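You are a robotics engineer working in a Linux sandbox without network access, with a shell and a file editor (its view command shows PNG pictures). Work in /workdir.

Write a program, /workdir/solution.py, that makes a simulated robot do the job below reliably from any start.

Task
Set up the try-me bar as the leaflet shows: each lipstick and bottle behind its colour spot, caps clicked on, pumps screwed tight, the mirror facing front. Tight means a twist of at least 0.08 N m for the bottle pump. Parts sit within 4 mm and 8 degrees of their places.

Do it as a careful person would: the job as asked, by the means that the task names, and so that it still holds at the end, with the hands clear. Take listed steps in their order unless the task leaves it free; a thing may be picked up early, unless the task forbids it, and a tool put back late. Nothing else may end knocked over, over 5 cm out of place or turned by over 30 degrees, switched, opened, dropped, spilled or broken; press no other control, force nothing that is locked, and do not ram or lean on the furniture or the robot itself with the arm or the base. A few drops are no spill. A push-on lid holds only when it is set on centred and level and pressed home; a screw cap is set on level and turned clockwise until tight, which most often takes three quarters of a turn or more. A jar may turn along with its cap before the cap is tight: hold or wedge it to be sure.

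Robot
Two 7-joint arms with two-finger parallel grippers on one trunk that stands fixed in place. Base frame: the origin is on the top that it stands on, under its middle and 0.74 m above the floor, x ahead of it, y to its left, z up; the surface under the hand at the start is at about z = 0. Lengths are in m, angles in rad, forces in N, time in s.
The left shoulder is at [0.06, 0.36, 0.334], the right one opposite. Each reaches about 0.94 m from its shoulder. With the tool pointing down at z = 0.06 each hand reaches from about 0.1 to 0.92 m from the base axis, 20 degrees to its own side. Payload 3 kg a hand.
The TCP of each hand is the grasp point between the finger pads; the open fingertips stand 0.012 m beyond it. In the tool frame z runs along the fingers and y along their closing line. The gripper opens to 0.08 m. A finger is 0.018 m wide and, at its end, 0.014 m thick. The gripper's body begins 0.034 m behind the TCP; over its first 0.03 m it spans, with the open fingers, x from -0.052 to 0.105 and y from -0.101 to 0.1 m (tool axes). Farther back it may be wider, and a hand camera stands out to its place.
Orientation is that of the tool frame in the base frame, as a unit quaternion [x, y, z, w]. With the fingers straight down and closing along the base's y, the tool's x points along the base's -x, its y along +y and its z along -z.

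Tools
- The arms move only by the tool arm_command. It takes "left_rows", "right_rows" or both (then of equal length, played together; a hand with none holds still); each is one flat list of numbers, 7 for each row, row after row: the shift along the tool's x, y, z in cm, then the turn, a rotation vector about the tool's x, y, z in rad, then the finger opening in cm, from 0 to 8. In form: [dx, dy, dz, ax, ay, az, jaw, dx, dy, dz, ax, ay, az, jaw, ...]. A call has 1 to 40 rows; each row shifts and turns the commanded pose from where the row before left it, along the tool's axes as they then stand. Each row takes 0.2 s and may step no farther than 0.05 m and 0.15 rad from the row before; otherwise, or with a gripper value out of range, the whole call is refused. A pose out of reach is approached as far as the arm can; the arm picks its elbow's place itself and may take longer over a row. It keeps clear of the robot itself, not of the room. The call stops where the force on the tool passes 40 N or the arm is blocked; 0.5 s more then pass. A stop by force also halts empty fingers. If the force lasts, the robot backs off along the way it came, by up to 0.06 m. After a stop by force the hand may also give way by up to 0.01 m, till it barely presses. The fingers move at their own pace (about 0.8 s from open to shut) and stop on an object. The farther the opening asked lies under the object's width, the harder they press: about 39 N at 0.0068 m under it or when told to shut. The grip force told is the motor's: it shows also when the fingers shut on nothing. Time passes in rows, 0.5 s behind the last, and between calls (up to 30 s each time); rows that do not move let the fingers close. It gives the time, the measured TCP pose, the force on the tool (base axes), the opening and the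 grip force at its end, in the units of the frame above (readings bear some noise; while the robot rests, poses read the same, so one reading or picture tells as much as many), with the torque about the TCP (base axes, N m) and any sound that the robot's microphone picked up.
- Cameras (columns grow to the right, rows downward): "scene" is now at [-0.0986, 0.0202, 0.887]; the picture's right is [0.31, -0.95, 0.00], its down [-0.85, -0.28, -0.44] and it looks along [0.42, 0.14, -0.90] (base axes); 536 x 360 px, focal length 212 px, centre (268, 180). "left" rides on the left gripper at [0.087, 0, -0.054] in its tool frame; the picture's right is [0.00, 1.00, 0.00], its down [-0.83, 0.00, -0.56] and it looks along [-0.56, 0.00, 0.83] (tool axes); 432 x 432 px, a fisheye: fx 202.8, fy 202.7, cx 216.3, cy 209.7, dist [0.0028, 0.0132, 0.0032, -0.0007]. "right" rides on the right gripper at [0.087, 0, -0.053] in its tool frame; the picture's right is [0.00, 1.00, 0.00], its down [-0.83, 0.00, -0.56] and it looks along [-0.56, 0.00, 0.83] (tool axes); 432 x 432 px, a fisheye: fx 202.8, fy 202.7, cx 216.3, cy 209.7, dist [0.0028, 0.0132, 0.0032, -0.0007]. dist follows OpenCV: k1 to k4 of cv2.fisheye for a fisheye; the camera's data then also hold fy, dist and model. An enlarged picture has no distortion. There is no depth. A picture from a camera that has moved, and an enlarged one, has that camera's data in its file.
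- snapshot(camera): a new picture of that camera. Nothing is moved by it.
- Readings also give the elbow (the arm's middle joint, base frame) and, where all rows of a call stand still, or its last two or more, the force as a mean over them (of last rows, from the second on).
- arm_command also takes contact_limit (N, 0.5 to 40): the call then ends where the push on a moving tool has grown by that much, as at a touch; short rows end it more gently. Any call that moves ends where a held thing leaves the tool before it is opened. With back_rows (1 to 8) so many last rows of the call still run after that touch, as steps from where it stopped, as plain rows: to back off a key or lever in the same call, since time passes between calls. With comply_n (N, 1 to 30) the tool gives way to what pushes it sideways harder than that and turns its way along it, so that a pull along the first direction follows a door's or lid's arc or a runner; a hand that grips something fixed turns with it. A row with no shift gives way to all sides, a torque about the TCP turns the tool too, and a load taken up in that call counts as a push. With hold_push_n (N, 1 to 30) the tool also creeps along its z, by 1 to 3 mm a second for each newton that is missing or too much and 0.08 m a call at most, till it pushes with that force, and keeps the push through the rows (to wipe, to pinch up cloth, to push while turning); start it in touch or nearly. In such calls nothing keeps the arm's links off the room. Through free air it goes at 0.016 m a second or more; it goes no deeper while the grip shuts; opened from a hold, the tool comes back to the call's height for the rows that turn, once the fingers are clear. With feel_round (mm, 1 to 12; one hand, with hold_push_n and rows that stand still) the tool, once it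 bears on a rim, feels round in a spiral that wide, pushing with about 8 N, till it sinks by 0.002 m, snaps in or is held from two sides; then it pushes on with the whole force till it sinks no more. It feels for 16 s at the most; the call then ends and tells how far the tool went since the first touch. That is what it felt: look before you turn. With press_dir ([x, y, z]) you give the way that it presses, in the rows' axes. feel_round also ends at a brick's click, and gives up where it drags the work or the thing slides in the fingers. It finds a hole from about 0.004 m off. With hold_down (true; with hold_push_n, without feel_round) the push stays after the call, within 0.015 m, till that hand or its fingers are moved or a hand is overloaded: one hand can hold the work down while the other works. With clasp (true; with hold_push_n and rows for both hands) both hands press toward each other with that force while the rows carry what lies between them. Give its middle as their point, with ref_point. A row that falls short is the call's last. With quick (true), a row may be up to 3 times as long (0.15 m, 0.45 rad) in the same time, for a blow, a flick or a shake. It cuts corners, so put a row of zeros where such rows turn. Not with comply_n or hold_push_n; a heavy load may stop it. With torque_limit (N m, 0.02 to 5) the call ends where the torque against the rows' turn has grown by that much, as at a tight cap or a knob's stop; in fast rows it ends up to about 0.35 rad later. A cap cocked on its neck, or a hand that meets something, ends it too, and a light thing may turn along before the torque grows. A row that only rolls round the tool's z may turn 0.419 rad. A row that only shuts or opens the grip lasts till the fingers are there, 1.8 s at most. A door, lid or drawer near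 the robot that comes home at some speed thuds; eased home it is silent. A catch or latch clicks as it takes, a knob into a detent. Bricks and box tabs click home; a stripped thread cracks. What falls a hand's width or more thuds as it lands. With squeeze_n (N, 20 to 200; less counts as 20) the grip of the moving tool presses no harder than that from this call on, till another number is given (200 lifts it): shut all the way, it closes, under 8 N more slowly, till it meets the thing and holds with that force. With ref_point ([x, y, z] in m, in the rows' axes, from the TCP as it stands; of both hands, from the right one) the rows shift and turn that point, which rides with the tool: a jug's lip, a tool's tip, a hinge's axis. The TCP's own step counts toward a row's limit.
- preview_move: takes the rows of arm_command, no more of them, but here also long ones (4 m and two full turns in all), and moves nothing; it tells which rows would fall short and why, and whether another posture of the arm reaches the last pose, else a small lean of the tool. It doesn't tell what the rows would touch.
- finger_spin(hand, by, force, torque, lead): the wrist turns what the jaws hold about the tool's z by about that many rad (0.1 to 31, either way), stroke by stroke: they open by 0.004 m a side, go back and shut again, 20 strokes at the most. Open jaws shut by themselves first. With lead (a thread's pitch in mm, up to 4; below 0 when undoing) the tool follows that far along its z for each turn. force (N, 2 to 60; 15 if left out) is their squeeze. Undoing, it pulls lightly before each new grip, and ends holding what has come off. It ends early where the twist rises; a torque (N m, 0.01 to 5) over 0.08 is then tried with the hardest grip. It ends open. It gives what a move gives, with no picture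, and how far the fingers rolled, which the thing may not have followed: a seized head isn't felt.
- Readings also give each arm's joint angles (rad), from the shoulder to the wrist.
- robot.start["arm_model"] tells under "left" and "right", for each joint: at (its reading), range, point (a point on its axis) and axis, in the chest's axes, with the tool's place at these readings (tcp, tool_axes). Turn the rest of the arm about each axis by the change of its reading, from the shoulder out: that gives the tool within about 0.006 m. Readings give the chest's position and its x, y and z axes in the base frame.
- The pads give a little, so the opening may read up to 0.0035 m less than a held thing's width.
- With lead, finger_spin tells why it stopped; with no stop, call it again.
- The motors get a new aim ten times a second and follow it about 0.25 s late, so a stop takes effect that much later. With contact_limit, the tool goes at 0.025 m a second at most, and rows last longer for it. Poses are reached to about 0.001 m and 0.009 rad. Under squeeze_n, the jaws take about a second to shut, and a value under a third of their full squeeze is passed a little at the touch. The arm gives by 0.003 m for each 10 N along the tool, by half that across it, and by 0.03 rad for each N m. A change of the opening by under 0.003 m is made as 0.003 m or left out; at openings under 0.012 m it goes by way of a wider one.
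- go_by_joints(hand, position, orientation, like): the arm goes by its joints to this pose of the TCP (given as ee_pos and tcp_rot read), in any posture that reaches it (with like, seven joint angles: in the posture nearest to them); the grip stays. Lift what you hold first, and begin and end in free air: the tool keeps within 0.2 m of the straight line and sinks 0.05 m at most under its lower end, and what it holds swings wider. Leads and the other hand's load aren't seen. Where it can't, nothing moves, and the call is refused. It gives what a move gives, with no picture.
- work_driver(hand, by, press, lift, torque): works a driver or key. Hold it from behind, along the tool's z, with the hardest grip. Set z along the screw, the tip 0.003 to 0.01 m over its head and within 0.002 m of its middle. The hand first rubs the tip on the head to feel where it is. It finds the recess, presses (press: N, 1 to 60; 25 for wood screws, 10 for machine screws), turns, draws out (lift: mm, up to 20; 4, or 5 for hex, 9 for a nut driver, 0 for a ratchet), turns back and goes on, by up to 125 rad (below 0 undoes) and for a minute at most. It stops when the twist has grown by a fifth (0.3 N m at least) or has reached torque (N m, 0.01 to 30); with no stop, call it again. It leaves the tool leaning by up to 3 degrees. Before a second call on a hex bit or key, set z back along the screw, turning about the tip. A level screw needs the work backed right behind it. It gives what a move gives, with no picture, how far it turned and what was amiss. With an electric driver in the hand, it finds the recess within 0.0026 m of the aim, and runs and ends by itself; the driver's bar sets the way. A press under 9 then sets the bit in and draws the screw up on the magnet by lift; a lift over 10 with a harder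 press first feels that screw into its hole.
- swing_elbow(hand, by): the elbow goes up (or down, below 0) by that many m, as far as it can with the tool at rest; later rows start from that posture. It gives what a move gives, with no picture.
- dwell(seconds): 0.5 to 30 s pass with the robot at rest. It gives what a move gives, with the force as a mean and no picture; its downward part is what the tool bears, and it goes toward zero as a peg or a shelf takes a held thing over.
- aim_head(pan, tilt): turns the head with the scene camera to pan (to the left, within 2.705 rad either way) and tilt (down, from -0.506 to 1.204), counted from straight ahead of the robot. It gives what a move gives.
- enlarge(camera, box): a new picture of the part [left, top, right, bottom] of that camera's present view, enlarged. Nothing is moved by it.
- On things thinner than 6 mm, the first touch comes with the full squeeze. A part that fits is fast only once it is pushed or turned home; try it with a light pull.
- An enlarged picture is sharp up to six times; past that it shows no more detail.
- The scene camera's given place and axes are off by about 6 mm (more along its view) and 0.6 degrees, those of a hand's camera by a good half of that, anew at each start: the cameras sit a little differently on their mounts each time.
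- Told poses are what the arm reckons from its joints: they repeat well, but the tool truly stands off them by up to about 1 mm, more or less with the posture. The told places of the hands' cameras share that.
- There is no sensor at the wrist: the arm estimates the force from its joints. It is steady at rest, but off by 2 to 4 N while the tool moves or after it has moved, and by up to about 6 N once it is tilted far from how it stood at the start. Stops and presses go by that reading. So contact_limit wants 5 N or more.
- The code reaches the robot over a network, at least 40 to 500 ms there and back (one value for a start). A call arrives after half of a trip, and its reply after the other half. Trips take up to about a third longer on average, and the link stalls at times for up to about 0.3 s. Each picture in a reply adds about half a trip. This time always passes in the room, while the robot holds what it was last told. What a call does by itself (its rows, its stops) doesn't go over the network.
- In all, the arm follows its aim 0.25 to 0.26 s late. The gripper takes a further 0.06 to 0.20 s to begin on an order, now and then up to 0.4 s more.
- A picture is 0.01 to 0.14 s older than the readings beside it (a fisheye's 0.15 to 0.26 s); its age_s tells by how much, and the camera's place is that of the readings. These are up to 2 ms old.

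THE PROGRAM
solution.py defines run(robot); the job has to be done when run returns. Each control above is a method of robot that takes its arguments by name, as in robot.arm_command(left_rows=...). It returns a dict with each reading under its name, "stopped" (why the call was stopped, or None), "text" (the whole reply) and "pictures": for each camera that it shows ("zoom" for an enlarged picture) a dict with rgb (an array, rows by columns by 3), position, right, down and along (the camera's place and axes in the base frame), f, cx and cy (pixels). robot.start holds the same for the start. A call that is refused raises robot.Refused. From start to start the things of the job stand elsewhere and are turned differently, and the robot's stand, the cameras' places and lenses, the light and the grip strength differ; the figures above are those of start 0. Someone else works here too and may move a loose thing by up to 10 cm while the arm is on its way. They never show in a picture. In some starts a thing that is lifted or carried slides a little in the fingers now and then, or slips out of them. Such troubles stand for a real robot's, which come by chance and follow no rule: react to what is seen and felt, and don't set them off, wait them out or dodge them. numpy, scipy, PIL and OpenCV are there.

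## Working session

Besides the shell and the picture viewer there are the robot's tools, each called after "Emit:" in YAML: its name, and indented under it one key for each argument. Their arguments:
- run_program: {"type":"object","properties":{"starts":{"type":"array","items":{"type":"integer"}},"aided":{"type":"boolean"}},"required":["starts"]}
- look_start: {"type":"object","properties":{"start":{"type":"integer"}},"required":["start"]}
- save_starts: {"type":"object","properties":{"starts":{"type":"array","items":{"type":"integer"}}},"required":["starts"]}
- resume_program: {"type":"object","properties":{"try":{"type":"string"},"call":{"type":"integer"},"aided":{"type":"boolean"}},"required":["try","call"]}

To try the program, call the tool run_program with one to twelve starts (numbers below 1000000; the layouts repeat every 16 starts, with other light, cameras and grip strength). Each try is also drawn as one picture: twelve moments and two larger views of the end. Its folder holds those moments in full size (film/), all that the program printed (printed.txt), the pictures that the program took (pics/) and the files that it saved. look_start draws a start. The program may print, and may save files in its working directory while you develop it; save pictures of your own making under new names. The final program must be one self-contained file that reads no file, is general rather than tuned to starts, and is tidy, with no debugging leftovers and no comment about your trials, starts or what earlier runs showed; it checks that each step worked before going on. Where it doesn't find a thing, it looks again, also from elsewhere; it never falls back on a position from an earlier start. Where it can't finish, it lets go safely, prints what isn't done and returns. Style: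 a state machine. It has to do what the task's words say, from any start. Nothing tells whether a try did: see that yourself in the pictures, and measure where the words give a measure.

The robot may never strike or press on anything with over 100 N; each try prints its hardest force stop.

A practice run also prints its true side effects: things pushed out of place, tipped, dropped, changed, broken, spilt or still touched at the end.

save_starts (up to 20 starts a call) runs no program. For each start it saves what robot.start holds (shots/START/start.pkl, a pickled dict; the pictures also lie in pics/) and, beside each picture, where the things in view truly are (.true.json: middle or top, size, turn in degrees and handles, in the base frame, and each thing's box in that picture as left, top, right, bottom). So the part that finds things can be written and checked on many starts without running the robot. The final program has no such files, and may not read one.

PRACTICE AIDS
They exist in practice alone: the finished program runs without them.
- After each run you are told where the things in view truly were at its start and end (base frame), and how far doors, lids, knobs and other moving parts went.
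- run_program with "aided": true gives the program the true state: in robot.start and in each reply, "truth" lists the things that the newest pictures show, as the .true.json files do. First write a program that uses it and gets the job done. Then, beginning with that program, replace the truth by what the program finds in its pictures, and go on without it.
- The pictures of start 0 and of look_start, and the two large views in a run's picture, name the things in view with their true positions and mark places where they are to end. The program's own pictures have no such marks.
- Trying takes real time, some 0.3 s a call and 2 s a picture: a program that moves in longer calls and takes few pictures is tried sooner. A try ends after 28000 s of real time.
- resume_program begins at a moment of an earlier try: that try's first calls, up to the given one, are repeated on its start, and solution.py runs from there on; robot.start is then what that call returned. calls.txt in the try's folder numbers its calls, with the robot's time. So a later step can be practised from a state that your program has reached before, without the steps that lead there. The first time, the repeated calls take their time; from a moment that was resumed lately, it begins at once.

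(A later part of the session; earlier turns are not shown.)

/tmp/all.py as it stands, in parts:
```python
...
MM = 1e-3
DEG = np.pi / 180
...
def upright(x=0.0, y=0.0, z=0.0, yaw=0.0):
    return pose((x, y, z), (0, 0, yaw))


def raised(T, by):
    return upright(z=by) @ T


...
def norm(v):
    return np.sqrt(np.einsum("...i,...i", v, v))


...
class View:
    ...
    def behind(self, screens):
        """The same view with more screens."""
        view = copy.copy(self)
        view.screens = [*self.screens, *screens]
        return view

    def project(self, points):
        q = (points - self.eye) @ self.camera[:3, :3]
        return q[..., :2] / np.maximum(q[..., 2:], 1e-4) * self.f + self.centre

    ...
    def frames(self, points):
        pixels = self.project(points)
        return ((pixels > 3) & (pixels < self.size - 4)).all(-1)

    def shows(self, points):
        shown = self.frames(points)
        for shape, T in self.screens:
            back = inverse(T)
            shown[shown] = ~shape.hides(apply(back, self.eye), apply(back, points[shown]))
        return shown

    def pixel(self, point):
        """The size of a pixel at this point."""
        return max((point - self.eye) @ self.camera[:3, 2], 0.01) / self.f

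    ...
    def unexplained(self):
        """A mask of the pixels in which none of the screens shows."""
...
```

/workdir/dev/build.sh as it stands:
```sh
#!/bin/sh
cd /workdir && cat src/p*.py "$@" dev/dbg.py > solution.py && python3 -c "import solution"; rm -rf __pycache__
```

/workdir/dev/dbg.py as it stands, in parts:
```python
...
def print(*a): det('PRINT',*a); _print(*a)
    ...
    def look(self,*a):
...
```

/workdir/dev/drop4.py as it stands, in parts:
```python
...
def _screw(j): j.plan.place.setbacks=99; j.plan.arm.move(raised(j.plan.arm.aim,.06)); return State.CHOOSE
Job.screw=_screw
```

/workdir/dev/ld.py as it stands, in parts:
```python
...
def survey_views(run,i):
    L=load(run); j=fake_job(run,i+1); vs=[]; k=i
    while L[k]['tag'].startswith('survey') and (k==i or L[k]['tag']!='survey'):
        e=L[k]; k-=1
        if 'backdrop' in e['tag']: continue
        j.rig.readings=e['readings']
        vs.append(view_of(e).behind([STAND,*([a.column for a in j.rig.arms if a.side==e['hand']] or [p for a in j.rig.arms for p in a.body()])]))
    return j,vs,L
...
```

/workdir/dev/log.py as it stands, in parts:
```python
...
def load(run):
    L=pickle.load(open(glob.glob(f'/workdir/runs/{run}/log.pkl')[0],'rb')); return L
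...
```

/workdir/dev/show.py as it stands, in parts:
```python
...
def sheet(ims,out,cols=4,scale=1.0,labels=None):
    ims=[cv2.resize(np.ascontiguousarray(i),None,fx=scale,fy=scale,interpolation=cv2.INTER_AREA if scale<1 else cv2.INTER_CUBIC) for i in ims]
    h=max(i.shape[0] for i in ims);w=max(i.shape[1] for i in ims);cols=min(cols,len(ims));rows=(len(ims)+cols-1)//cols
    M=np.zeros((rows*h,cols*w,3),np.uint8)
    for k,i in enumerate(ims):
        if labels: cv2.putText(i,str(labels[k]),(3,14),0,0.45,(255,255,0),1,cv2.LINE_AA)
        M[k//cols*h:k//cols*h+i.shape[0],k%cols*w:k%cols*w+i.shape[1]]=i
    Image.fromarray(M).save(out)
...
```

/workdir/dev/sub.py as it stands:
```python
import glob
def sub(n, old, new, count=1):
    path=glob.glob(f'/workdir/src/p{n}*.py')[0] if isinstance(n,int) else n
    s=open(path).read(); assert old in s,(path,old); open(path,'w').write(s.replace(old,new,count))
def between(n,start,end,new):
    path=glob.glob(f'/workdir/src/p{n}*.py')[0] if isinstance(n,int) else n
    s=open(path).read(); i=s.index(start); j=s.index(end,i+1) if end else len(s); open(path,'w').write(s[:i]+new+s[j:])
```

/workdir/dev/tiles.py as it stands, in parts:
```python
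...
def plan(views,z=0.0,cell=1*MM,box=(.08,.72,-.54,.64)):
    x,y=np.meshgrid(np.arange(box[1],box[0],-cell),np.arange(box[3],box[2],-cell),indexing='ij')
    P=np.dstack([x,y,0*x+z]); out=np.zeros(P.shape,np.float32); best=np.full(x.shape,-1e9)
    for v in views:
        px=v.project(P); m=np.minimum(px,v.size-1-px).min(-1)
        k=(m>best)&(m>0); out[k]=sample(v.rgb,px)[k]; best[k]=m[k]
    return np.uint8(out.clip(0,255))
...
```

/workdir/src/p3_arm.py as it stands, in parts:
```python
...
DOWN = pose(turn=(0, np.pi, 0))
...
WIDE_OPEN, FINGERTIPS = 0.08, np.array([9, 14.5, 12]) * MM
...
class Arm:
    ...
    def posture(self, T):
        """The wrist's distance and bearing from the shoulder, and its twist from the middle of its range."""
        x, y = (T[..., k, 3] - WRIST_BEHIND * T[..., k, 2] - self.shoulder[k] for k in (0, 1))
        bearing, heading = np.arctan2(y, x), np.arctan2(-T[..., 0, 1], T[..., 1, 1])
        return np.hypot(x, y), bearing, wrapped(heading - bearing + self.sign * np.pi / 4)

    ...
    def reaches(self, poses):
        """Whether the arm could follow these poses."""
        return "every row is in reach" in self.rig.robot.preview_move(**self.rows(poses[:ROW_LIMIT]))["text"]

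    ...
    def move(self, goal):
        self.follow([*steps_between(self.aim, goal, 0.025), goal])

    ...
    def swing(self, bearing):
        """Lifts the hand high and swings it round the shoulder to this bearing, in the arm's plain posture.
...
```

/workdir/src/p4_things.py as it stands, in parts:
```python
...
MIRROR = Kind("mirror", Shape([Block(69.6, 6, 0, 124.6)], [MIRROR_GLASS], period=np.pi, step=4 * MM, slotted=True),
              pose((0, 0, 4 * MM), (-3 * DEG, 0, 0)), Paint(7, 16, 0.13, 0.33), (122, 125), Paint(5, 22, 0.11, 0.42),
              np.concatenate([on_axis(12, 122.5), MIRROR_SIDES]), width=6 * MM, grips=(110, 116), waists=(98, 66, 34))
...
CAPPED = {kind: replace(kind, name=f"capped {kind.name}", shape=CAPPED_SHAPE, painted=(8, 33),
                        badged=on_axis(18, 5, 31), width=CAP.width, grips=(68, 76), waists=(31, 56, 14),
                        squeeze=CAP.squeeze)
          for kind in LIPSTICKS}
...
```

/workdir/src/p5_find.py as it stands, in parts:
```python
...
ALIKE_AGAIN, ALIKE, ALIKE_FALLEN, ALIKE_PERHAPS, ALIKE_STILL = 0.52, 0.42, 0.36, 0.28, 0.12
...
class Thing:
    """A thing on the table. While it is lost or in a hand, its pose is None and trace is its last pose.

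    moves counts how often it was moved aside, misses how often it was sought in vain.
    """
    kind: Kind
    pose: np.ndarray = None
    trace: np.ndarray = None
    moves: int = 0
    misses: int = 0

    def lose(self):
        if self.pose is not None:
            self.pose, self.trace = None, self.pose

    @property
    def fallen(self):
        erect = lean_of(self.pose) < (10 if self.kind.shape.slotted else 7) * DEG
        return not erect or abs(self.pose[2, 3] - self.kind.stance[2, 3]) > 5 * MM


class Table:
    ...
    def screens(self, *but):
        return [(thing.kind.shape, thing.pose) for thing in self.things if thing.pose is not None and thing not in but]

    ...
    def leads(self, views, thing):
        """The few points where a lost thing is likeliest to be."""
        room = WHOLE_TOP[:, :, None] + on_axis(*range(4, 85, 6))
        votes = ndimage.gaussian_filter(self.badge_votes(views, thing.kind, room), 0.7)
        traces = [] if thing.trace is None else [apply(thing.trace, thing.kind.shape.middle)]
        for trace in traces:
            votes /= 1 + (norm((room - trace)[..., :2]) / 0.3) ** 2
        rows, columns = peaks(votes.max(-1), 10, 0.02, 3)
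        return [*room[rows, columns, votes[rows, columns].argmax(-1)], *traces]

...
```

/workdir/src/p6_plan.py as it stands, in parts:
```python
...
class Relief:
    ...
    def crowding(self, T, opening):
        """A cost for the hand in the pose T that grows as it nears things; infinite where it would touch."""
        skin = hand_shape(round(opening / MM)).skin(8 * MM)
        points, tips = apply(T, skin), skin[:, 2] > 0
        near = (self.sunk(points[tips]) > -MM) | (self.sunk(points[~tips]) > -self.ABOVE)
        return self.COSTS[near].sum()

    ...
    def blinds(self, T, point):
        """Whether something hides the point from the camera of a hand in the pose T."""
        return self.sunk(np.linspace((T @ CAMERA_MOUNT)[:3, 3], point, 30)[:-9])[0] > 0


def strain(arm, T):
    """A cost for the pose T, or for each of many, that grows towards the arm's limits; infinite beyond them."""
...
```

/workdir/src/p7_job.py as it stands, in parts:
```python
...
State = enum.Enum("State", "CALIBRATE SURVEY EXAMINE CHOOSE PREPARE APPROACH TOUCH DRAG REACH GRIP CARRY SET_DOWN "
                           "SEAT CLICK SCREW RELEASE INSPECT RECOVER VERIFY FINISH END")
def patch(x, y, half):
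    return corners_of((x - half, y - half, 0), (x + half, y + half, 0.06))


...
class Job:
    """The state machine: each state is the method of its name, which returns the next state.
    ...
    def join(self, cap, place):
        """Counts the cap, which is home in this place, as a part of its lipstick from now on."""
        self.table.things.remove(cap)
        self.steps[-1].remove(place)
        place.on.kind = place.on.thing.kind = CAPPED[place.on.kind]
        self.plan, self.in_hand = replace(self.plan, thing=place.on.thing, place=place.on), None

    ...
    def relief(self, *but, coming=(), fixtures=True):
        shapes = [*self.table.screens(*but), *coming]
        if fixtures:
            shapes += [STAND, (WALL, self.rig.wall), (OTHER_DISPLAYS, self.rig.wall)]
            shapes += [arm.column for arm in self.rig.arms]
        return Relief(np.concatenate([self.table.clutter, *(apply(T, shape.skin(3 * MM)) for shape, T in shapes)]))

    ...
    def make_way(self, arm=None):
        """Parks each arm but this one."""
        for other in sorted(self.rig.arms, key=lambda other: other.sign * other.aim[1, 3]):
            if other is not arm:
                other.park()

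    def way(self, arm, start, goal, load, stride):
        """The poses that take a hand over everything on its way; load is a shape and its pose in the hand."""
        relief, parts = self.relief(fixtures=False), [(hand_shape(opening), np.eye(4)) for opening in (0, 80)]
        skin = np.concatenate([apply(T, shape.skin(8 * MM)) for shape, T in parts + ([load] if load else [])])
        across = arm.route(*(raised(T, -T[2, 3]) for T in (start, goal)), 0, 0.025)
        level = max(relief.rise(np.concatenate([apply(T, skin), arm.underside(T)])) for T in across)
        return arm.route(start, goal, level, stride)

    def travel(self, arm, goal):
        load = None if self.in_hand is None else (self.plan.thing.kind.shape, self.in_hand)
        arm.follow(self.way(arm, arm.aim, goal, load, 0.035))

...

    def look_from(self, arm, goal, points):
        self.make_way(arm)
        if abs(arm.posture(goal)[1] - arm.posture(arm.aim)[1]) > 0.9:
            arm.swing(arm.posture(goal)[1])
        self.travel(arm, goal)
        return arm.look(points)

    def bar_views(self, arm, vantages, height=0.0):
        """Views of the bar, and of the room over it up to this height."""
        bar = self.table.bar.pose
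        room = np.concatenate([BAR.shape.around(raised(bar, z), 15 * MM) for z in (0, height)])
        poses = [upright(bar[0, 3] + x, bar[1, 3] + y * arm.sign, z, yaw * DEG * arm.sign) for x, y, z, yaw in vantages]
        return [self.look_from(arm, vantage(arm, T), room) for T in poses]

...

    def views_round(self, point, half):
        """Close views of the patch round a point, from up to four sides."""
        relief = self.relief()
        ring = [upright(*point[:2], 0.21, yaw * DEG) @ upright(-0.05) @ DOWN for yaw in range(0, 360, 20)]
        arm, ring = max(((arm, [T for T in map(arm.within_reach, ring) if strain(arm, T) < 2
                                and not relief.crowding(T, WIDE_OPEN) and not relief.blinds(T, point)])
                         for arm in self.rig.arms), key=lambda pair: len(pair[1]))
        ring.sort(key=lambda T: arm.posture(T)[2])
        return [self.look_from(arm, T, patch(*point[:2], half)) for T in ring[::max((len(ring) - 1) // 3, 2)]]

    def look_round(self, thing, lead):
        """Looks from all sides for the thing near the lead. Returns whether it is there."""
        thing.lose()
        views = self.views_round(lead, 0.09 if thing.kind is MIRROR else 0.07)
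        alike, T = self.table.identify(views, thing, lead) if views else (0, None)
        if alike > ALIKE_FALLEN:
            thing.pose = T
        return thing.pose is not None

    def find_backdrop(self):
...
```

```bash
cd /workdir/dev; cat > ld2.py <<'EOF'
from ld import *
CASES=[('036_start85',2,'swab pot',(301,342,18)),('036_start80',8,'petal lipstick',(60,-164,10)),('036_start80',6,'pump',(96,-38,14)),('036_start89',6,'cap',(63,123,11)),('034_start212',2,'cap',(57,-173,11))]
def one(c):
    run,n,name,true=c; L=load(run); i=[k for k,e in enumerate(L) if e['tag']=='survey'][n]
    j,vs,L=survey_views(run,i); P=np.array(true)*MM
    kinds={k.name:k for k in [*KINDS,*CAPPED.values()]}
    j.table.things=[Thing(kinds[k],T) for k,T in zip(L[i+1]['kinds'],L[i+1]['things'])]; j.table.bar,j.table.leaflet=j.table.things[:2]
    th=[t for t in j.table.things if t.kind.name==name and t.pose is None][0]
    print(run,i,name,true,'leads',[np.int32(p/MM).tolist() for p in j.table.leads(vs,th)],'framed',[int(v.frames(P)) for v in vs],'shown',[int(v.behind(j.table.screens()).shows(P[None])[0]) for v in vs])
    rel=j.relief(); ring=[upright(*P[:2],0.21,yaw*DEG)@upright(-0.05)@DOWN for yaw in range(0,360,20)]
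    for arm in j.rig.arms: print('  ',arm.side,' '.join(f"{min(float(strain(arm,T)),9):.0f}{'c' if rel.crowding(T,WIDE_OPEN) else ''}{'b' if rel.blinds(T,P) else ''}" for T in map(arm.within_reach,ring)),flush=True)
    ims=[]
    for v in vs:
        if v.frames(P):
            u,w=np.int32(v.project(P)); r=int(.07/v.pixel(P)); m=v.behind(j.table.screens()).unexplained()[...,None]
            im=np.pad(v.rgb*(.6+.4*m),((r,r),(r,r),(0,0)))[w:w+2*r,u:u+2*r]; ims.append(cv2.resize(np.uint8(im),(200,200)))
    return (ims+[np.zeros((200,200,3),np.uint8)]*7)[:7]
if __name__=='__main__':
    import multiprocessing as mp
    cv2.setNumThreads(1); r=mp.Pool(2).map(one,CASES,1); sheet(sum(r,[]),'/workdir/v/a.png',7,1,['']*99)
EOF
python3 ld2.py
```

```text
036_start80 169 pump (96, -38, 14) leads [[104, -49, 16], [269, -580, 4]] framed [1, 0, 0, 0, 0, 1, 0, 1, 0, 0, 0, 1] shown [1, 0, 0, 0, 0, 1, 0, 0, 0, 0, 0, 1]
   left 4c 9 9 9 4 3 3 3 2 2 2 2 3 3 3 3b 4b 4cb
   right 4c 5 5 5 4 4 4 3 3 2 2 2 3 3 4 9b 9b 9cb
036_start85 61 swab pot (301, 342, 18) leads [[519, -544, 70], [269, 345, 22], [314, -529, 22]] framed [1, 0, 0, 0, 0, 0, 1, 1, 1, 1, 0, 0] shown [1, 0, 0, 0, 0, 0, 1, 1, 1, 1, 0, 0]
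   left 1 1 1 1 1 9 9 9 1 1 1 1 1 1 1 1 1 1
   right 3c 3c 3c 2c 2 2 2 2 2 3 9 9 9 9 9 9c 9 3c
036_start89 258 cap (63, 123, 11) leads [[44, 135, 10], [139, 185, 82], [84, 70, 82]] framed [1, 0, 0, 0, 0, 1, 1, 1, 0, 0, 0, 1] shown [1, 0, 0, 0, 0, 1, 0, 1, 0, 0, 0, 1]
   left 6c 9cb 9c 9 5 5 4 4 4 4 4 4 4 4 5 6c 6c 6c
   right 5 4c 4c 4 4 3 3 3 3 3 3c 3c 3c 4c 4c 9c 9c 9c
034_start212 123 cap (57, -173, 11) leads [[204, 115, 16]] framed [1, 0, 0, 0, 0, 1, 0, 0, 0, 0, 0, 1] shown [1, 0, 0, 0, 0, 1, 0, 0, 0, 0, 0, 1]
   left 5c 9c 9c 9c 4cb 4cb 4cb 3c 3c 3c 3c 3 3 4 4 4 4 4c
   right 7c 7c 6c 6c 5c 5 4 4 3 3 4 4 4 5 5c 9 9c 9cmultiprocessing.pool.RemoteTraceback: 
"""
Traceback (most recent call last):
  File "/workdir/dev/ld2.py", line 8, in one
    th=[t for t in j.table.things if t.kind.name==name and t.pose is None][0]
       ~~~~~~~~~~~~~~~~~~~~~~~~~~~~~~~~~~~~~~~~~~~~~~~~~~~~~~~~~~~~~~~~~~~^^^
IndexError: list index out of range
"""

The above exception was the direct cause of the following exception:

Traceback (most recent call last):
  File "/workdir/dev/ld2.py", line 20, in <module>
    cv2.setNumThreads(1); r=mp.Pool(2).map(one,CASES,1); sheet(sum(r,[]),'/workdir/v/a.png',7,1,['']*99)
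                            ~~~~~~~~~~~~~~^^^^^^^^^^^^^
IndexError: list index out of range
```

View /workdir/v/a.png

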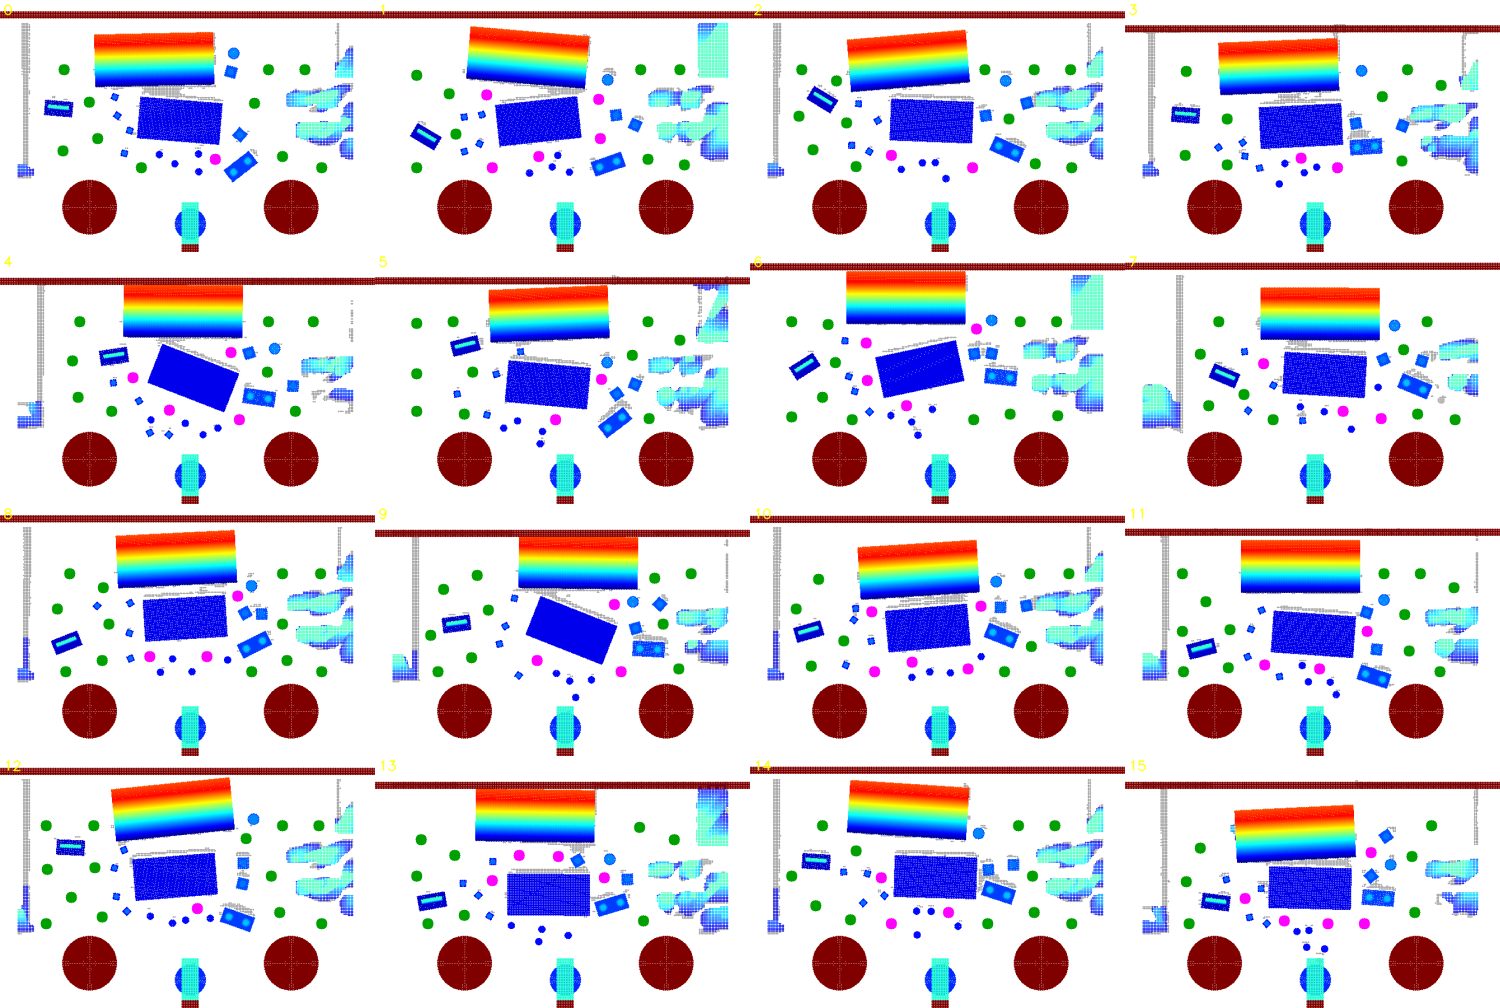

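```bash
cd /workdir/dev; sed -i "s/('036_start80',8,/('036_start80',9,/; s/(57,-173,11))\]/(57,-173,11)),('034_start212',3,'cap',(57,-173,11)),('034_start212',4,'cap',(57,-173,11))]/" ld2.py; python3 ld2.py | grep -A2 -E "petal|212" | cut -c1-200
```

```text
036_start80 237 petal lipstick (60, -164, 10) leads [[64, -159, 16]] framed [1, 0, 0, 0, 0, 1, 0, 0, 0, 0, 0, 1] shown [1, 0, 0, 0, 0, 1, 0, 0, 0, 0, 0, 1]
   left 5c 9c 9c 9c 4cb 4cb 3c 3c 3c 3c 3c 3 3 3 4 4 4 4c
   right 6c 6c 6c 6c 5c 5 4 3 3 3 4 4 4 5 5c 9 9c 9c
--
034_start212 123 cap (57, -173, 11) leads [[204, 115, 16]] framed [1, 0, 0, 0, 0, 1, 0, 0, 0, 0, 0, 1] shown [1, 0, 0, 0, 0, 1, 0, 0, 0, 0, 0, 1]
   left 5c 9c 9c 9c 4cb 4cb 4cb 3c 3c 3c 3c 3 3 4 4 4 4 4c
   right 7c 7c 6c 6c 5c 5 4 4 3 3 4 4 4 5 5c 9 9c 9c
034_start212 162 cap (57, -173, 11) leads [[69, -184, 16]] framed [1, 0, 0, 0, 0, 1, 0, 0, 0, 0, 0] shown [1, 0, 0, 0, 0, 1, 0, 0, 0, 0, 0]
   left 5c 9c 9c 9c 4cb 4cb 4cb 3c 3c 3c 3c 3 3 4 4 4 4 4c
   right 7c 7c 6c 6c 5c 5 4 4 3 3 4 4 4 5 5c 9 9c 9c
034_start212 175 cap (57, -173, 11) leads [[74, -184, 16], [164, -214, 82]] framed [1, 1, 1, 0, 0, 0, 1, 0, 0, 0, 0, 1] shown [1, 1, 1, 0, 0, 0, 1, 0, 0, 0, 0, 1]
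   left 5c 9c 9c 9c 4cb 4cb 4cb 3c 3c 3c 3c 3 3 4 4 4 4 4c
   right 7c 7c 6c 6c 5c 5 4 4 3 3 4 4 4 5 5c 9 9c 9c
```

View /workdir/v/a.png

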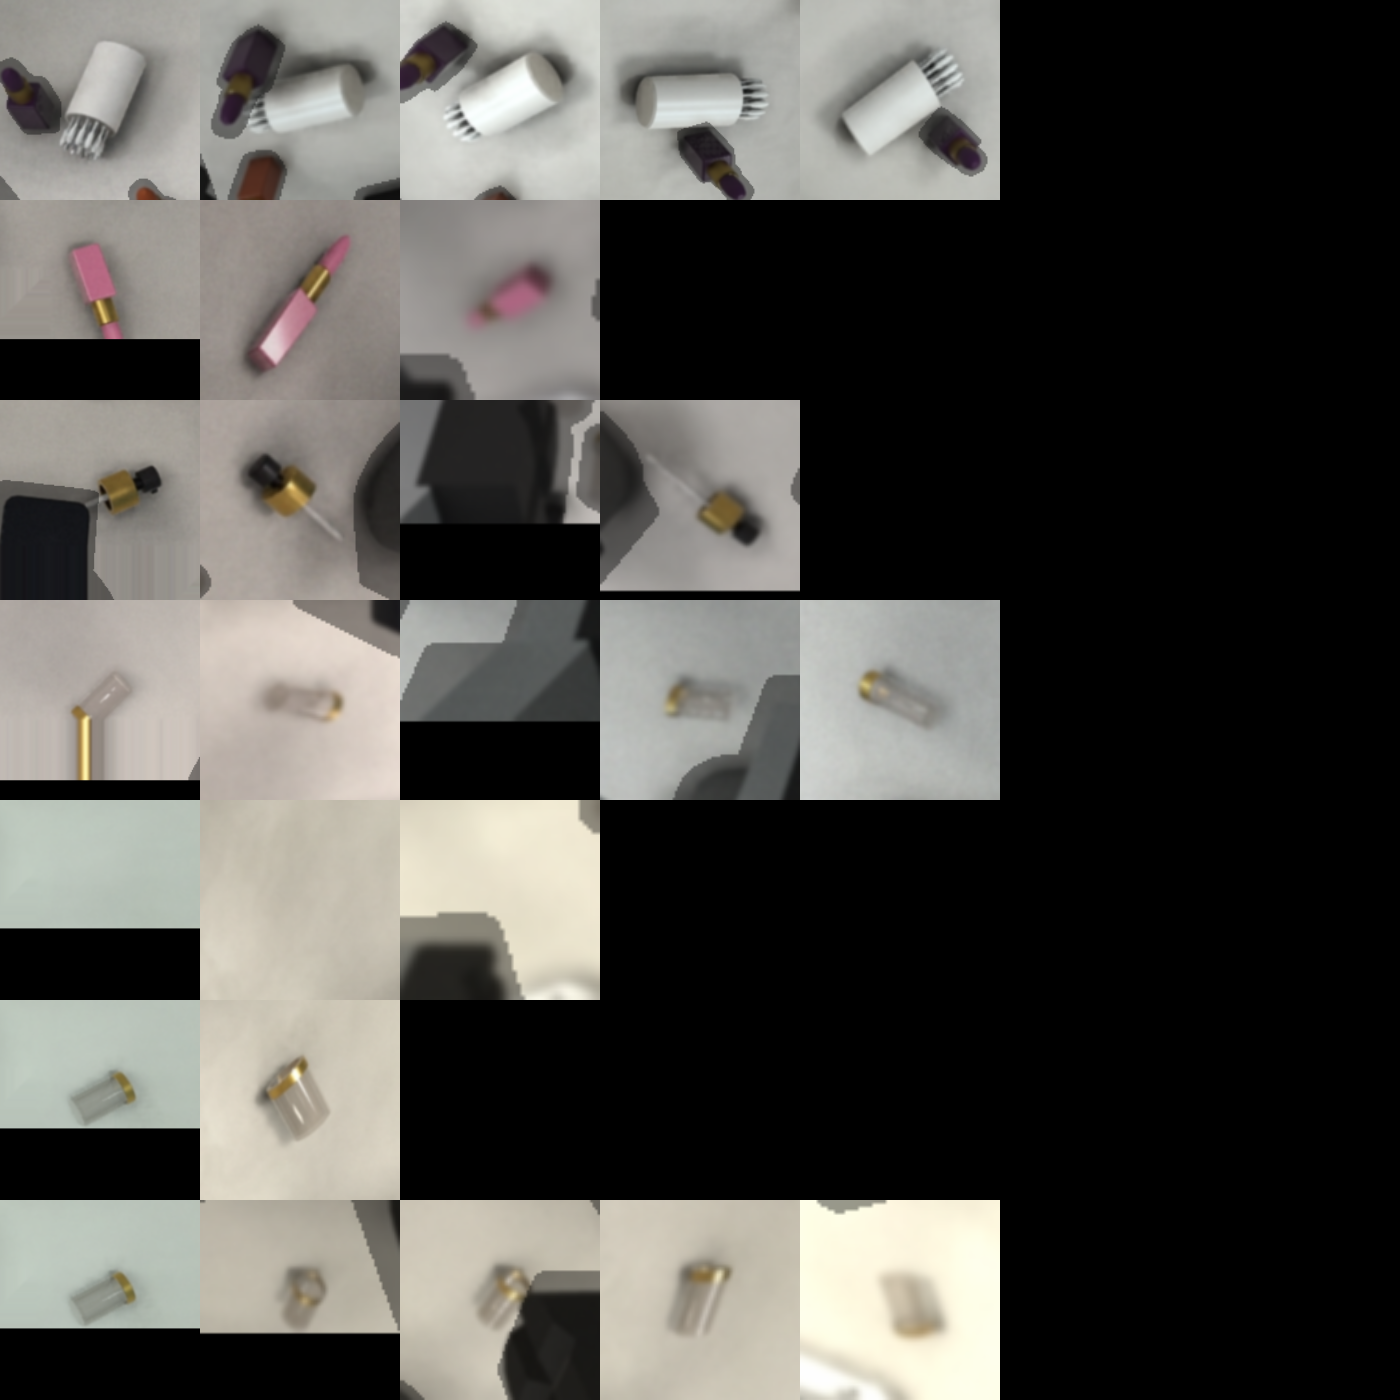

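```bash
cd /workdir/dev; cat > ed30.py <<'EOF'
from sub import *
between(7,'    def look_from(','    def bar_views','''    def face(self, arm, goal):
        """Brings the arm into play, turned about towards the goal."""
        self.make_way(arm)
        if abs(arm.posture(goal)[1] - arm.posture(arm.aim)[1]) > 0.9:
            arm.swing(arm.posture(goal)[1])

    def look_from(self, arm, goal, points):
        self.face(arm, goal)
        self.travel(arm, goal)
        return arm.look(points)

''')
between(7,'    def views_round','    def look_round','''    def views_round(self, point, half):
        """Close views of the patch round a point, from about four sides."""
        def usable(arm):
            return [T for T in map(arm.within_reach, ring)
                    if strain(arm, T) < 6 and not relief.crowding(T, WIDE_OPEN) and not relief.blinds(T, point)]

        relief = self.relief()
        ring = [upright(*point[:2], 0.21, yaw * DEG) @ upright(-0.05) @ DOWN for yaw in range(0, 360, 20)]
        arm = max(self.rig.arms, key=lambda arm: sum(1 / (2 + strain(arm, T)) for T in usable(arm)))
        poses = sorted(usable(arm), key=lambda T: arm.posture(T)[2])
        for T in poses[::max((len(poses) - 1) // 3, 2)]:
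            self.face(arm, T)
            if arm.reaches(self.way(arm, arm.aim, T, None, 0.1)):
                yield self.look_from(arm, T, patch(*point[:2], half))

''')
sub(7,'views = self.views_round(lead, 0.09 if thing.kind is MIRROR else 0.07)','views = list(self.views_round(lead, 0.09 if thing.kind is MIRROR else 0.07))')
sub(7,'''        if alike > ALIKE_FALLEN:
            thing.pose = T
        return thing.pose is not None
''','''        thing.pose, thing.false_leads = (T, ()) if alike > ALIKE_FALLEN else (None, (*thing.false_leads, lead))
        return thing.pose is not None
''')
sub(5,'''    moves counts how often it was moved aside, misses how often it was sought in vain.
''','''    moves counts how often it was moved aside, misses how often it was sought in vain, at the false_leads.
''')
sub(5,'''    misses: int = 0
''','''    misses: int = 0
    false_leads: tuple = ()
''')
sub(5,'''            votes /= 1 + (norm((room - trace)[..., :2]) / 0.3) ** 2
''','''            votes /= 1 + (norm((room - trace)[..., :2]) / 0.4) ** 2
        for lead in thing.false_leads:
            votes *= 1 - 0.5 * np.exp(-(norm((room - lead)[..., :2]) / 0.07) ** 4)
''')
EOF
python3 ed30.py; sed -i 's/^def _screw.*$//; s/^Job.screw=_screw$//' drop4.py; cat >> drop4.py <<'EOF'
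def _screw(j): j.plan.place.setbacks=99; j.plan.arm.move(raised(j.plan.arm.aim,.06)); return State.CHOOSE
Job.screw=_screw
EOF
./build.sh dev/drop4.py
```

```text
(no output)
```

Emit:
run_program:
  starts: [80,85,89,92,93,94]
  aided: true

```text
start 80: the program ran to its end; ended at 1322 s after 717 calls; force stops 0; side effects: none; picture: runs/037_start80/film.png
truly, at the start (base frame, m): try-me bar middle [0.369, 0.036, 0.016], turned -95.0 degrees; ruby tester lipstick middle [0.454, 0.269, 0.035], turned -114.0 degrees; coral tester lipstick middle [0.334, 0.216, 0.035], turned -17.0 degrees; petal tester lipstick middle [0.386, 0.258, 0.035], turned -124.0 degrees; plum tester lipstick middle [0.253, 0.235, 0.035], turned -99.0 degrees; buff tester bottle middle [0.543, -0.147, 0.037], turned -104.0 degrees; pecan tester bottle middle [0.318, -0.178, 0.037], turned 139.0 degrees; tester mirror middle [0.416, 0.469, 0.067], turned -95.0 degrees; swab pot middle [0.607, -0.157, 0.039], turned 51.0 degrees; lipstick cap middle [0.248, 0.11, 0.021], turned 140.0 degrees; lipstick cap middle [0.215, 0.054, 0.021], turned 85.0 degrees; lipstick cap middle [0.25, -0.031, 0.021], turned 82.0 degrees; lipstick cap middle [0.186, -0.031, 0.021], turned 84.0 degrees; bottle pump middle [0.185, -0.155, 0.052], turned -52.0 degrees; bottle pump middle [0.224, -0.206, 0.052], turned -52.0 degrees; try-me bar leaflet middle [0.589, 0.127, 0.133], turned -90.0 degrees
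truly, at the end (base frame, m): try-me bar middle [0.369, 0.036, 0.016], turned -95.0 degrees; ruby tester lipstick middle [0.349, 0.138, 0.051], turned -95.0 degrees; coral tester lipstick middle [0.344, 0.071, 0.051], turned 85.0 degrees; petal tester lipstick middle [0.339, 0.005, 0.051], turned 175.0 degrees; plum tester lipstick middle [0.333, -0.06, 0.051], turned 85.0 degrees; buff tester bottle middle [0.418, 0.144, 0.047], turned -95.0 degrees; pecan tester bottle middle [0.413, 0.078, 0.047], turned -94.0 degrees; tester mirror middle [0.418, -0.004, 0.073], turned -94.0 degrees; swab pot middle [0.399, -0.079, 0.051], turned 153.0 degrees; lipstick cap middle [0.349, 0.138, 0.073], turned 134.0 degrees; lipstick cap middle [0.344, 0.071, 0.073], turned -128.0 degrees; lipstick cap middle [0.333, -0.06, 0.073], turned 74.0 degrees; lipstick cap middle [0.339, 0.005, 0.073], turned -38.0 degrees; bottle pump middle [0.413, 0.078, 0.074], turned 175.0 degrees; bottle pump middle [0.418, 0.144, 0.074], turned 176.0 degrees
DROP swab pot row gap 
carry: lost
reach: the cap is not where it should be
Not done: pump of the buff bottle, pump of the pecan bottle

start 85: the program ran to its end; ended at 2751 s after 1463 calls; force stops 0; side effects: none; picture: runs/037_start85/film.png
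truly, at the start (base frame, m): try-me bar middle [0.325, 0.063, 0.016], turned -95.0 degrees; ruby tester lipstick middle [0.363, 0.247, 0.035], turned -75.0 degrees; coral tester lipstick middle [0.217, 0.28, 0.035], turned -103.0 degrees; petal tester lipstick middle [0.443, 0.16, 0.035], turned -85.0 degrees; plum tester lipstick middle [0.292, 0.387, 0.035], turned -81.0 degrees; buff tester bottle middle [0.326, -0.249, 0.037], turned -112.0 degrees; pecan tester bottle middle [0.292, -0.184, 0.037], turned -55.0 degrees; tester mirror middle [0.467, 0.358, 0.067], turned -76.0 degrees; swab pot middle [0.404, -0.149, 0.039], turned 164.0 degrees; lipstick cap middle [0.17, 0.221, 0.021], turned 7.0 degrees; lipstick cap middle [0.196, 0.171, 0.021], turned 125.0 degrees; lipstick cap middle [0.158, 0.082, 0.021], turned 72.0 degrees; lipstick cap middle [0.114, 0.09, 0.021], turned 53.0 degrees; bottle pump middle [0.171, -0.152, 0.052], turned -53.0 degrees; bottle pump middle [0.209, -0.203, 0.052], turned -53.0 degrees; mirror rest middle [0.464, 0.357, 0.011], turned -76.0 degrees
truly, at the end (base frame, m): try-me bar middle [0.325, 0.063, 0.016], turned -95.0 degrees; ruby tester lipstick middle [0.306, 0.164, 0.051], turned -95.0 degrees; coral tester lipstick middle [0.3, 0.098, 0.051], turned -5.0 degrees; petal tester lipstick middle [0.294, 0.032, 0.051], turned -95.0 degrees; plum tester lipstick middle [0.342, 0.266, 0.01], turned 161.0 degrees; buff tester bottle middle [0.374, 0.171, 0.047], turned -95.0 degrees; pecan tester bottle middle [0.368, 0.104, 0.047], turned -5.0 degrees; tester mirror middle [0.373, 0.022, 0.073], turned -95.0 degrees; swab pot middle [0.354, -0.053, 0.051], turned 45.0 degrees; lipstick cap middle [0.294, 0.032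, 0.073], turned -108.0 degrees; lipstick cap middle [0.3, 0.098, 0.073], turned 123.0 degrees; lipstick cap middle [0.306, 0.164, 0.073], turned 83.0 degrees; lipstick cap middle [0.114, 0.09, 0.021], turned 53.0 degrees; bottle pump middle [0.374, 0.171, 0.074], turned 175.0 degrees; bottle pump middle [0.368, 0.104, 0.074], turned 25.0 degrees; shipping label middle [0.17, 0.74, 0.075], turned -90.0 degrees
DROP ruby lipstick row bar rub.lip[289. -50.  42.]/90
carry: lost
DROP swab pot row wall swa.pot[ 557. -302.   18.]/90
carry: lost
DROP plum lipstick row end plu.lip[342. 266.  10.]/90
carry: lost
choose: the plum lipstick is not in sight, or not in reach
choose: the plum lipstick is not in sight, or not in reach
choose: the plum lipstick is not in sight, or not in reach
DROP cap row base plu.lip[342. 266.  10.]/90 lip.cap[  79. -137.   11.]/90
carry: lost
examine: the cap is not in sight
seat: the petal lipstick is not where it was
seat: the petal lipstick is not where it was
Not done: pump of the buff bottle, pump of the pecan bottle, plum lipstick, cap of the plum lipstick

start 89: the program ran to its end; ended at 3645 s after 1892 calls; force stops 17, the hardest at 60 N; side effects: none; picture: runs/037_start89/film.png
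truly, at the start (base frame, m): try-me bar middle [0.348, -0.021, 0.016], turned -112.0 degrees; ruby tester lipstick middle [0.463, 0.182, 0.035], turned -105.0 degrees; coral tester lipstick middle [0.188, 0.167, 0.035], turned -126.0 degrees; petal tester lipstick middle [0.301, 0.236, 0.035], turned 13.0 degrees; plum tester lipstick middle [0.364, 0.215, 0.035], turned -58.0 degrees; buff tester bottle middle [0.441, -0.337, 0.037], turned -131.0 degrees; pecan tester bottle middle [0.356, -0.251, 0.037], turned -74.0 degrees; tester mirror middle [0.375, 0.389, 0.067], turned -82.0 degrees; swab pot middle [0.449, -0.241, 0.039], turned 87.0 degrees; lipstick cap middle [0.108, -0.036, 0.021], turned 66.0 degrees; lipstick cap middle [0.172, -0.093, 0.021], turned 99.0 degrees; bottle pump middle [0.283, -0.265, 0.052], turned -93.0 degrees; bottle pump middle [0.28, -0.329, 0.052], turned -93.0 degrees; try-me bar leaflet middle [0.592, -0.046, 0.133], turned -90.0 degrees; broad security case middle [0.395, -0.44, 0.038], turned -86.0 degrees; pump holder middle [0.282, -0.297, 0.028], turned -93.0 degrees
truly, at the end (base frame, m): try-me bar middle [0.322, -0.085, 0.016], turned -104.0 degrees; ruby tester lipstick middle [0.463, 0.182, 0.035], turned -105.0 degrees; coral tester lipstick middle [0.496, 0.432, 0.035], turned 154.0 degrees; petal tester lipstick middle [0.287, -0.111, 0.051], turned 166.0 degrees; plum tester lipstick middle [0.395, 0.261, 0.035], turned 69.0 degrees; buff tester bottle middle [0.388, 0.014, 0.047], turned 166.0 degrees; pecan tester bottle middle [0.373, -0.05, 0.047], turned 76.0 degrees; tester mirror middle [0.361, -0.131, 0.072], turned -104.0 degrees; swab pot middle [0.334, -0.204, 0.051], turned 74.0 degrees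; lipstick cap middle [0.108, -0.036, 0.021], turned 66.0 degrees; lipstick cap middle [0.17, -0.093, 0.021], turned 100.0 degrees; lipstick cap middle [0.194, 0.033, 0.021], turned 169.0 degrees; bottle pump middle [0.373, -0.05, 0.074], turned 180.0 degrees; bottle pump middle [0.388, 0.014, 0.074], turned 31.0 degrees
re (stopped in row 4 (right hand): the force on the tool passed its limit at 43 N (the readings are from after the stop); the commanded pose is now the measured one)
seat: the bar is not where it was
seat: the bar is not where it was
seat: the left arm did not get there (stopped in row 2 (left hand): the force on the tool passed its limit at 60 N (the readings are from after the stop); the commanded pose is now the measured one)
seat: the bar is not where it was
carry: the left arm did not get there (out of reach)
carry: the right arm did not get there (stopped in row 31 (right hand): the force on the tool passed its limit at 40 N (the readings are from after the stop); the commanded pose is now the measured one)
carry: the right arm did not get there (stopped in row 4 (right hand): the force on the tool passed its limit at 44 N (the readings are from after the stop); the commanded pose is now the measured one)
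carry: the left arm did not get there (stopped in row 31 (left hand): the force on the tool passed its limit at 40 N (the readings are from after the stop); the commanded pose is now the measured one)
carry: the left arm did not get there (stopped in row 6 (left hand): the force on the tool passed its limit at 40 N (the readings are from after the stop); the commanded pose is now the measured one)
seat: the bar is not where it was
seat: the bar is not where it was
seat: the bar is not where it was
seat: the bar is not where it was
carry: the right arm did not get there (stopped in row 18 (right hand): the force on the tool passed its limit at 40 N (the readings are from after the stop); the commanded pose is now the measured one)
carry: the right arm did not get there (stopped in row 6 (right hand): the force on the tool passed its limit at 40 N (the readings are from after the stop); the commanded pose is now the measured one)
carry: the right arm did not get there (stopped in row 32 (right hand): the force on the tool passed its limit at 46 N (the readings are from after the stop); the commanded pose is now the measured one)
carry: the right arm did not get there (stopped in row 4 (right hand): the force on the tool passed its limit at 42 N (the readings are from after the stop); the commanded pose is now the measured one)
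Not done: pump of the buff bottle, pump of the pecan bottle, ruby lipstick, coral lipstick, petal lipstick, plum lipstick, cap of the ruby lipstick, cap of the coral lipstick, cap of the petal lipstick, cap of the plum lipstick

start 92: the program ran to its end; ended at 2094 s after 1156 calls; force stops 0; side effects: none; picture: runs/037_start92/film.png
truly, at the start (base frame, m): try-me bar middle [0.369, 0.055, 0.016], turned -85.0 degrees; ruby tester lipstick middle [0.464, 0.237, 0.035], turned -68.0 degrees; coral tester lipstick middle [0.246, 0.227, 0.035], turned -136.0 degrees; petal tester lipstick middle [0.4, 0.272, 0.035], turned -105.0 degrees; plum tester lipstick middle [0.299, 0.264, 0.035], turned -5.0 degrees; buff tester bottle middle [0.344, -0.186, 0.037], turned -101.0 degrees; pecan tester bottle middle [0.419, -0.188, 0.037], turned -89.0 degrees; tester mirror middle [0.477, 0.428, 0.067], turned -93.0 degrees; swab pot middle [0.574, -0.225, 0.039], turned 62.0 degrees; lipstick cap middle [0.228, 0.143, 0.021], turned 116.0 degrees; lipstick cap middle [0.204, 0.065, 0.021], turned 105.0 degrees; lipstick cap middle [0.214, 0.018, 0.021], turned 93.0 degrees; lipstick cap middle [0.221, -0.071, 0.021], turned 103.0 degrees; bottle pump middle [0.227, -0.137, 0.052], turned -109.0 degrees; bottle pump middle [0.206, -0.198, 0.052], turned -109.0 degrees; try-me bar leaflet middle [0.614, 0.063, 0.133], turned -84.0 degrees
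truly, at the end (base frame, m): try-me bar middle [0.369, 0.055, 0.016], turned -85.0 degrees; ruby tester lipstick middle [0.333, 0.152, 0.051], turned -85.0 degrees; coral tester lipstick middle [0.339, 0.085, 0.051], turned 95.0 degrees; petal tester lipstick middle [0.344, 0.02, 0.051], turned -86.0 degrees; plum tester lipstick middle [0.35, -0.046, 0.051], turned 5.0 degrees; buff tester bottle middle [0.401, 0.171, 0.047], turned 95.0 degrees; pecan tester bottle middle [0.405, 0.104, 0.047], turned -85.0 degrees; tester mirror middle [0.425, 0.023, 0.073], turned -85.0 degrees; swab pot middle [0.418, -0.054, 0.051], turned 36.0 degrees; lipstick cap middle [0.333, 0.152, 0.073], turned 45.0 degrees; lipstick cap middle [0.344, 0.02, 0.073], turned -30.0 degrees; lipstick cap middle [0.339, 0.085, 0.073], turned -176.0 degrees; lipstick cap middle [0.35, -0.046, 0.073], turned 47.0 degrees; bottle pump middle [0.401, 0.171, 0.074], turned 36.0 degrees; bottle pump middle [0.405, 0.104, 0.074], turned 35.0 degrees
DROP buff bottle row gap 
carry: lost
DROP plum lipstick row end plu.lip[ 448. -112.   10.]/90
carry: lost
DROP petal lipstick row bar pet.lip[319. 118.  42.]/90
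carry: lost
DROP cap row base lip.cap[ 79. 128.  11.]/90
carry: lost
approach: the cap is no longer where it was
Not done: pump of the buff bottle, pump of the pecan bottle

start 93: the program ran to its end; ended at 2644 s after 1290 calls; force stops 0; side effects: none; picture: runs/037_start93/film.png
truly, at the start (base frame, m): try-me bar middle [0.305, 0.061, 0.016], turned -90.0 degrees; ruby tester lipstick middle [0.345, 0.367, 0.035], turned -94.0 degrees; coral tester lipstick middle [0.302, 0.312, 0.035], turned -129.0 degrees; petal tester lipstick middle [0.423, 0.26, 0.035], turned -86.0 degrees; plum tester lipstick middle [0.229, 0.271, 0.035], turned 61.0 degrees; buff tester bottle middle [0.36, -0.22, 0.037], turned -87.0 degrees; pecan tester bottle middle [0.427, -0.043, 0.037], turned -59.0 degrees; tester mirror middle [0.285, 0.478, 0.067], turned -80.0 degrees; swab pot middle [0.431, -0.157, 0.039], turned 110.0 degrees; lipstick cap middle [0.137, 0.096, 0.021], turned 89.0 degrees; lipstick cap middle [0.159, -0.009, 0.021], turned 70.0 degrees; bottle pump middle [0.259, -0.134, 0.052], turned -73.0 degrees; bottle pump middle [0.278, -0.196, 0.052], turned -73.0 degrees; try-me bar leaflet middle [0.588, 0.108, 0.133], turned -92.0 degrees; pump holder middle [0.268, -0.165, 0.028], turned -73.0 degrees; mirror rest middle [0.282, 0.477, 0.011], turned -80.0 degrees
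truly, at the end (base frame, m): try-me bar middle [0.305, 0.061, 0.016], turned -90.0 degrees; ruby tester lipstick middle [0.278, 0.16, 0.051], turned -90.0 degrees; coral tester lipstick middle [0.302, 0.312, 0.035], turned -129.0 degrees; petal tester lipstick middle [0.276, 0.028, 0.051], turned -90.0 degrees; plum tester lipstick middle [0.229, 0.271, 0.035], turned 61.0 degrees; buff tester bottle middle [0.346, 0.172, 0.047], turned -91.0 degrees; pecan tester bottle middle [0.344, 0.106, 0.047], turned -90.0 degrees; tester mirror middle [0.357, 0.024, 0.073], turned -90.0 degrees; swab pot middle [0.344, -0.052, 0.051], turned 111.0 degrees; lipstick cap middle [0.276, 0.028, 0.073], turned 87.0 degrees; lipstick cap middle [0.278, 0.16, 0.073], turned -19.0 degrees; lipstick cap middle [0.395, -0.231, 0.021], turned -16.0 degrees; bottle pump middle [0.266, 0.101, 0.04], turned -130.0 degrees; bottle pump middle [0.344, 0.106, 0.074], turned 134.0 degrees; shipping label middle [0.17, 0.74, 0.075], turned -90.0 degrees
DROP pump row bar bot.pum[284.  96.  45.]/93
carry: lost
inspect: the pump is not where it was put
inspect: the pump is not where it was put
DROP cap row front lip.cap[204.  46.  11.]/90 bot.pum[266. 101.  40.]/82
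carry: lost
choose: the pump is not in sight, or not in reach
choose: the pump is not in sight, or not in reach
choose: the pump is not in sight, or not in reach
choose: the coral lipstick is not in sight, or not in reach
choose: the coral lipstick is not in sight, or not in reach
choose: the coral lipstick is not in sight, or not in reach
Not done: pump of the buff bottle, pump of the pecan bottle, coral lipstick, plum lipstick, cap of the coral lipstick, cap of the plum lipstick

start 94: the program ran to its end; ended at 1693 s after 973 calls; force stops 0; side effects: none; picture: runs/037_start94/film.png
truly, at the start (base frame, m): try-me bar middle [0.367, 0.017, 0.016], turned -92.0 degrees; ruby tester lipstick middle [0.386, 0.346, 0.035], turned -88.0 degrees; coral tester lipstick middle [0.275, 0.275, 0.035], turned -138.0 degrees; petal tester lipstick middle [0.302, 0.2, 0.035], turned 51.0 degrees; plum tester lipstick middle [0.38, 0.261, 0.035], turned 74.0 degrees; buff tester bottle middle [0.412, -0.261, 0.037], turned -90.0 degrees; pecan tester bottle middle [0.394, -0.172, 0.037], turned -86.0 degrees; tester mirror middle [0.426, 0.444, 0.067], turned -94.0 degrees; swab pot middle [0.523, -0.137, 0.039], turned -84.0 degrees; lipstick cap middle [0.161, 0.083, 0.021], turned -74.0 degrees; lipstick cap middle [0.246, 0.085, 0.021], turned 62.0 degrees; lipstick cap middle [0.247, 0.033, 0.021], turned 74.0 degrees; lipstick cap middle [0.193, -0.063, 0.021], turned 114.0 degrees; bottle pump middle [0.323, -0.178, 0.052], turned -108.0 degrees; bottle pump middle [0.303, -0.239, 0.052], turned -108.0 degrees; broad security case middle [0.445, -0.39, 0.038], turned -86.0 degrees
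truly, at the end (base frame, m): try-me bar middle [0.367, 0.017, 0.016], turned -92.0 degrees; ruby tester lipstick middle [0.343, 0.117, 0.051], turned -2.0 degrees; coral tester lipstick middle [0.34, 0.051, 0.051], turned 88.0 degrees; petal tester lipstick middle [0.339, -0.014, 0.051], turned -2.0 degrees; plum tester lipstick middle [0.336, -0.08, 0.051], turned -92.0 degrees; buff tester bottle middle [0.41, 0.129, 0.047], turned 88.0 degrees; pecan tester bottle middle [0.408, 0.063, 0.047], turned 88.0 degrees; tester mirror middle [0.42, -0.02, 0.073], turned -91.0 degrees; swab pot middle [0.404, -0.096, 0.051], turned -35.0 degrees; lipstick cap middle [0.339, -0.014, 0.073], turned -154.0 degrees; lipstick cap middle [0.343, 0.117, 0.073], turned 63.0 degrees; lipstick cap middle [0.34, 0.051, 0.073], turned 120.0 degrees; lipstick cap middle [0.336, -0.08, 0.073], turned 6.0 degrees; bottle pump middle [0.41, 0.129, 0.074], turned -22.0 degrees; bottle pump middle [0.408, 0.063, 0.074], turned 29.0 degrees
DROP pump row bar bot.pum[318. 102.  46.]/93
carry: lost
DROP swab pot row end swa.pot[ 465. -107.   18.]/90
carry: lost
DROP mirror row wall tes.mir[563. 442.  35.]/90
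carry: lost
carry: the right arm did not get there (out of reach)
Not done: pump of the buff bottle, pump of the pecan bottle
```

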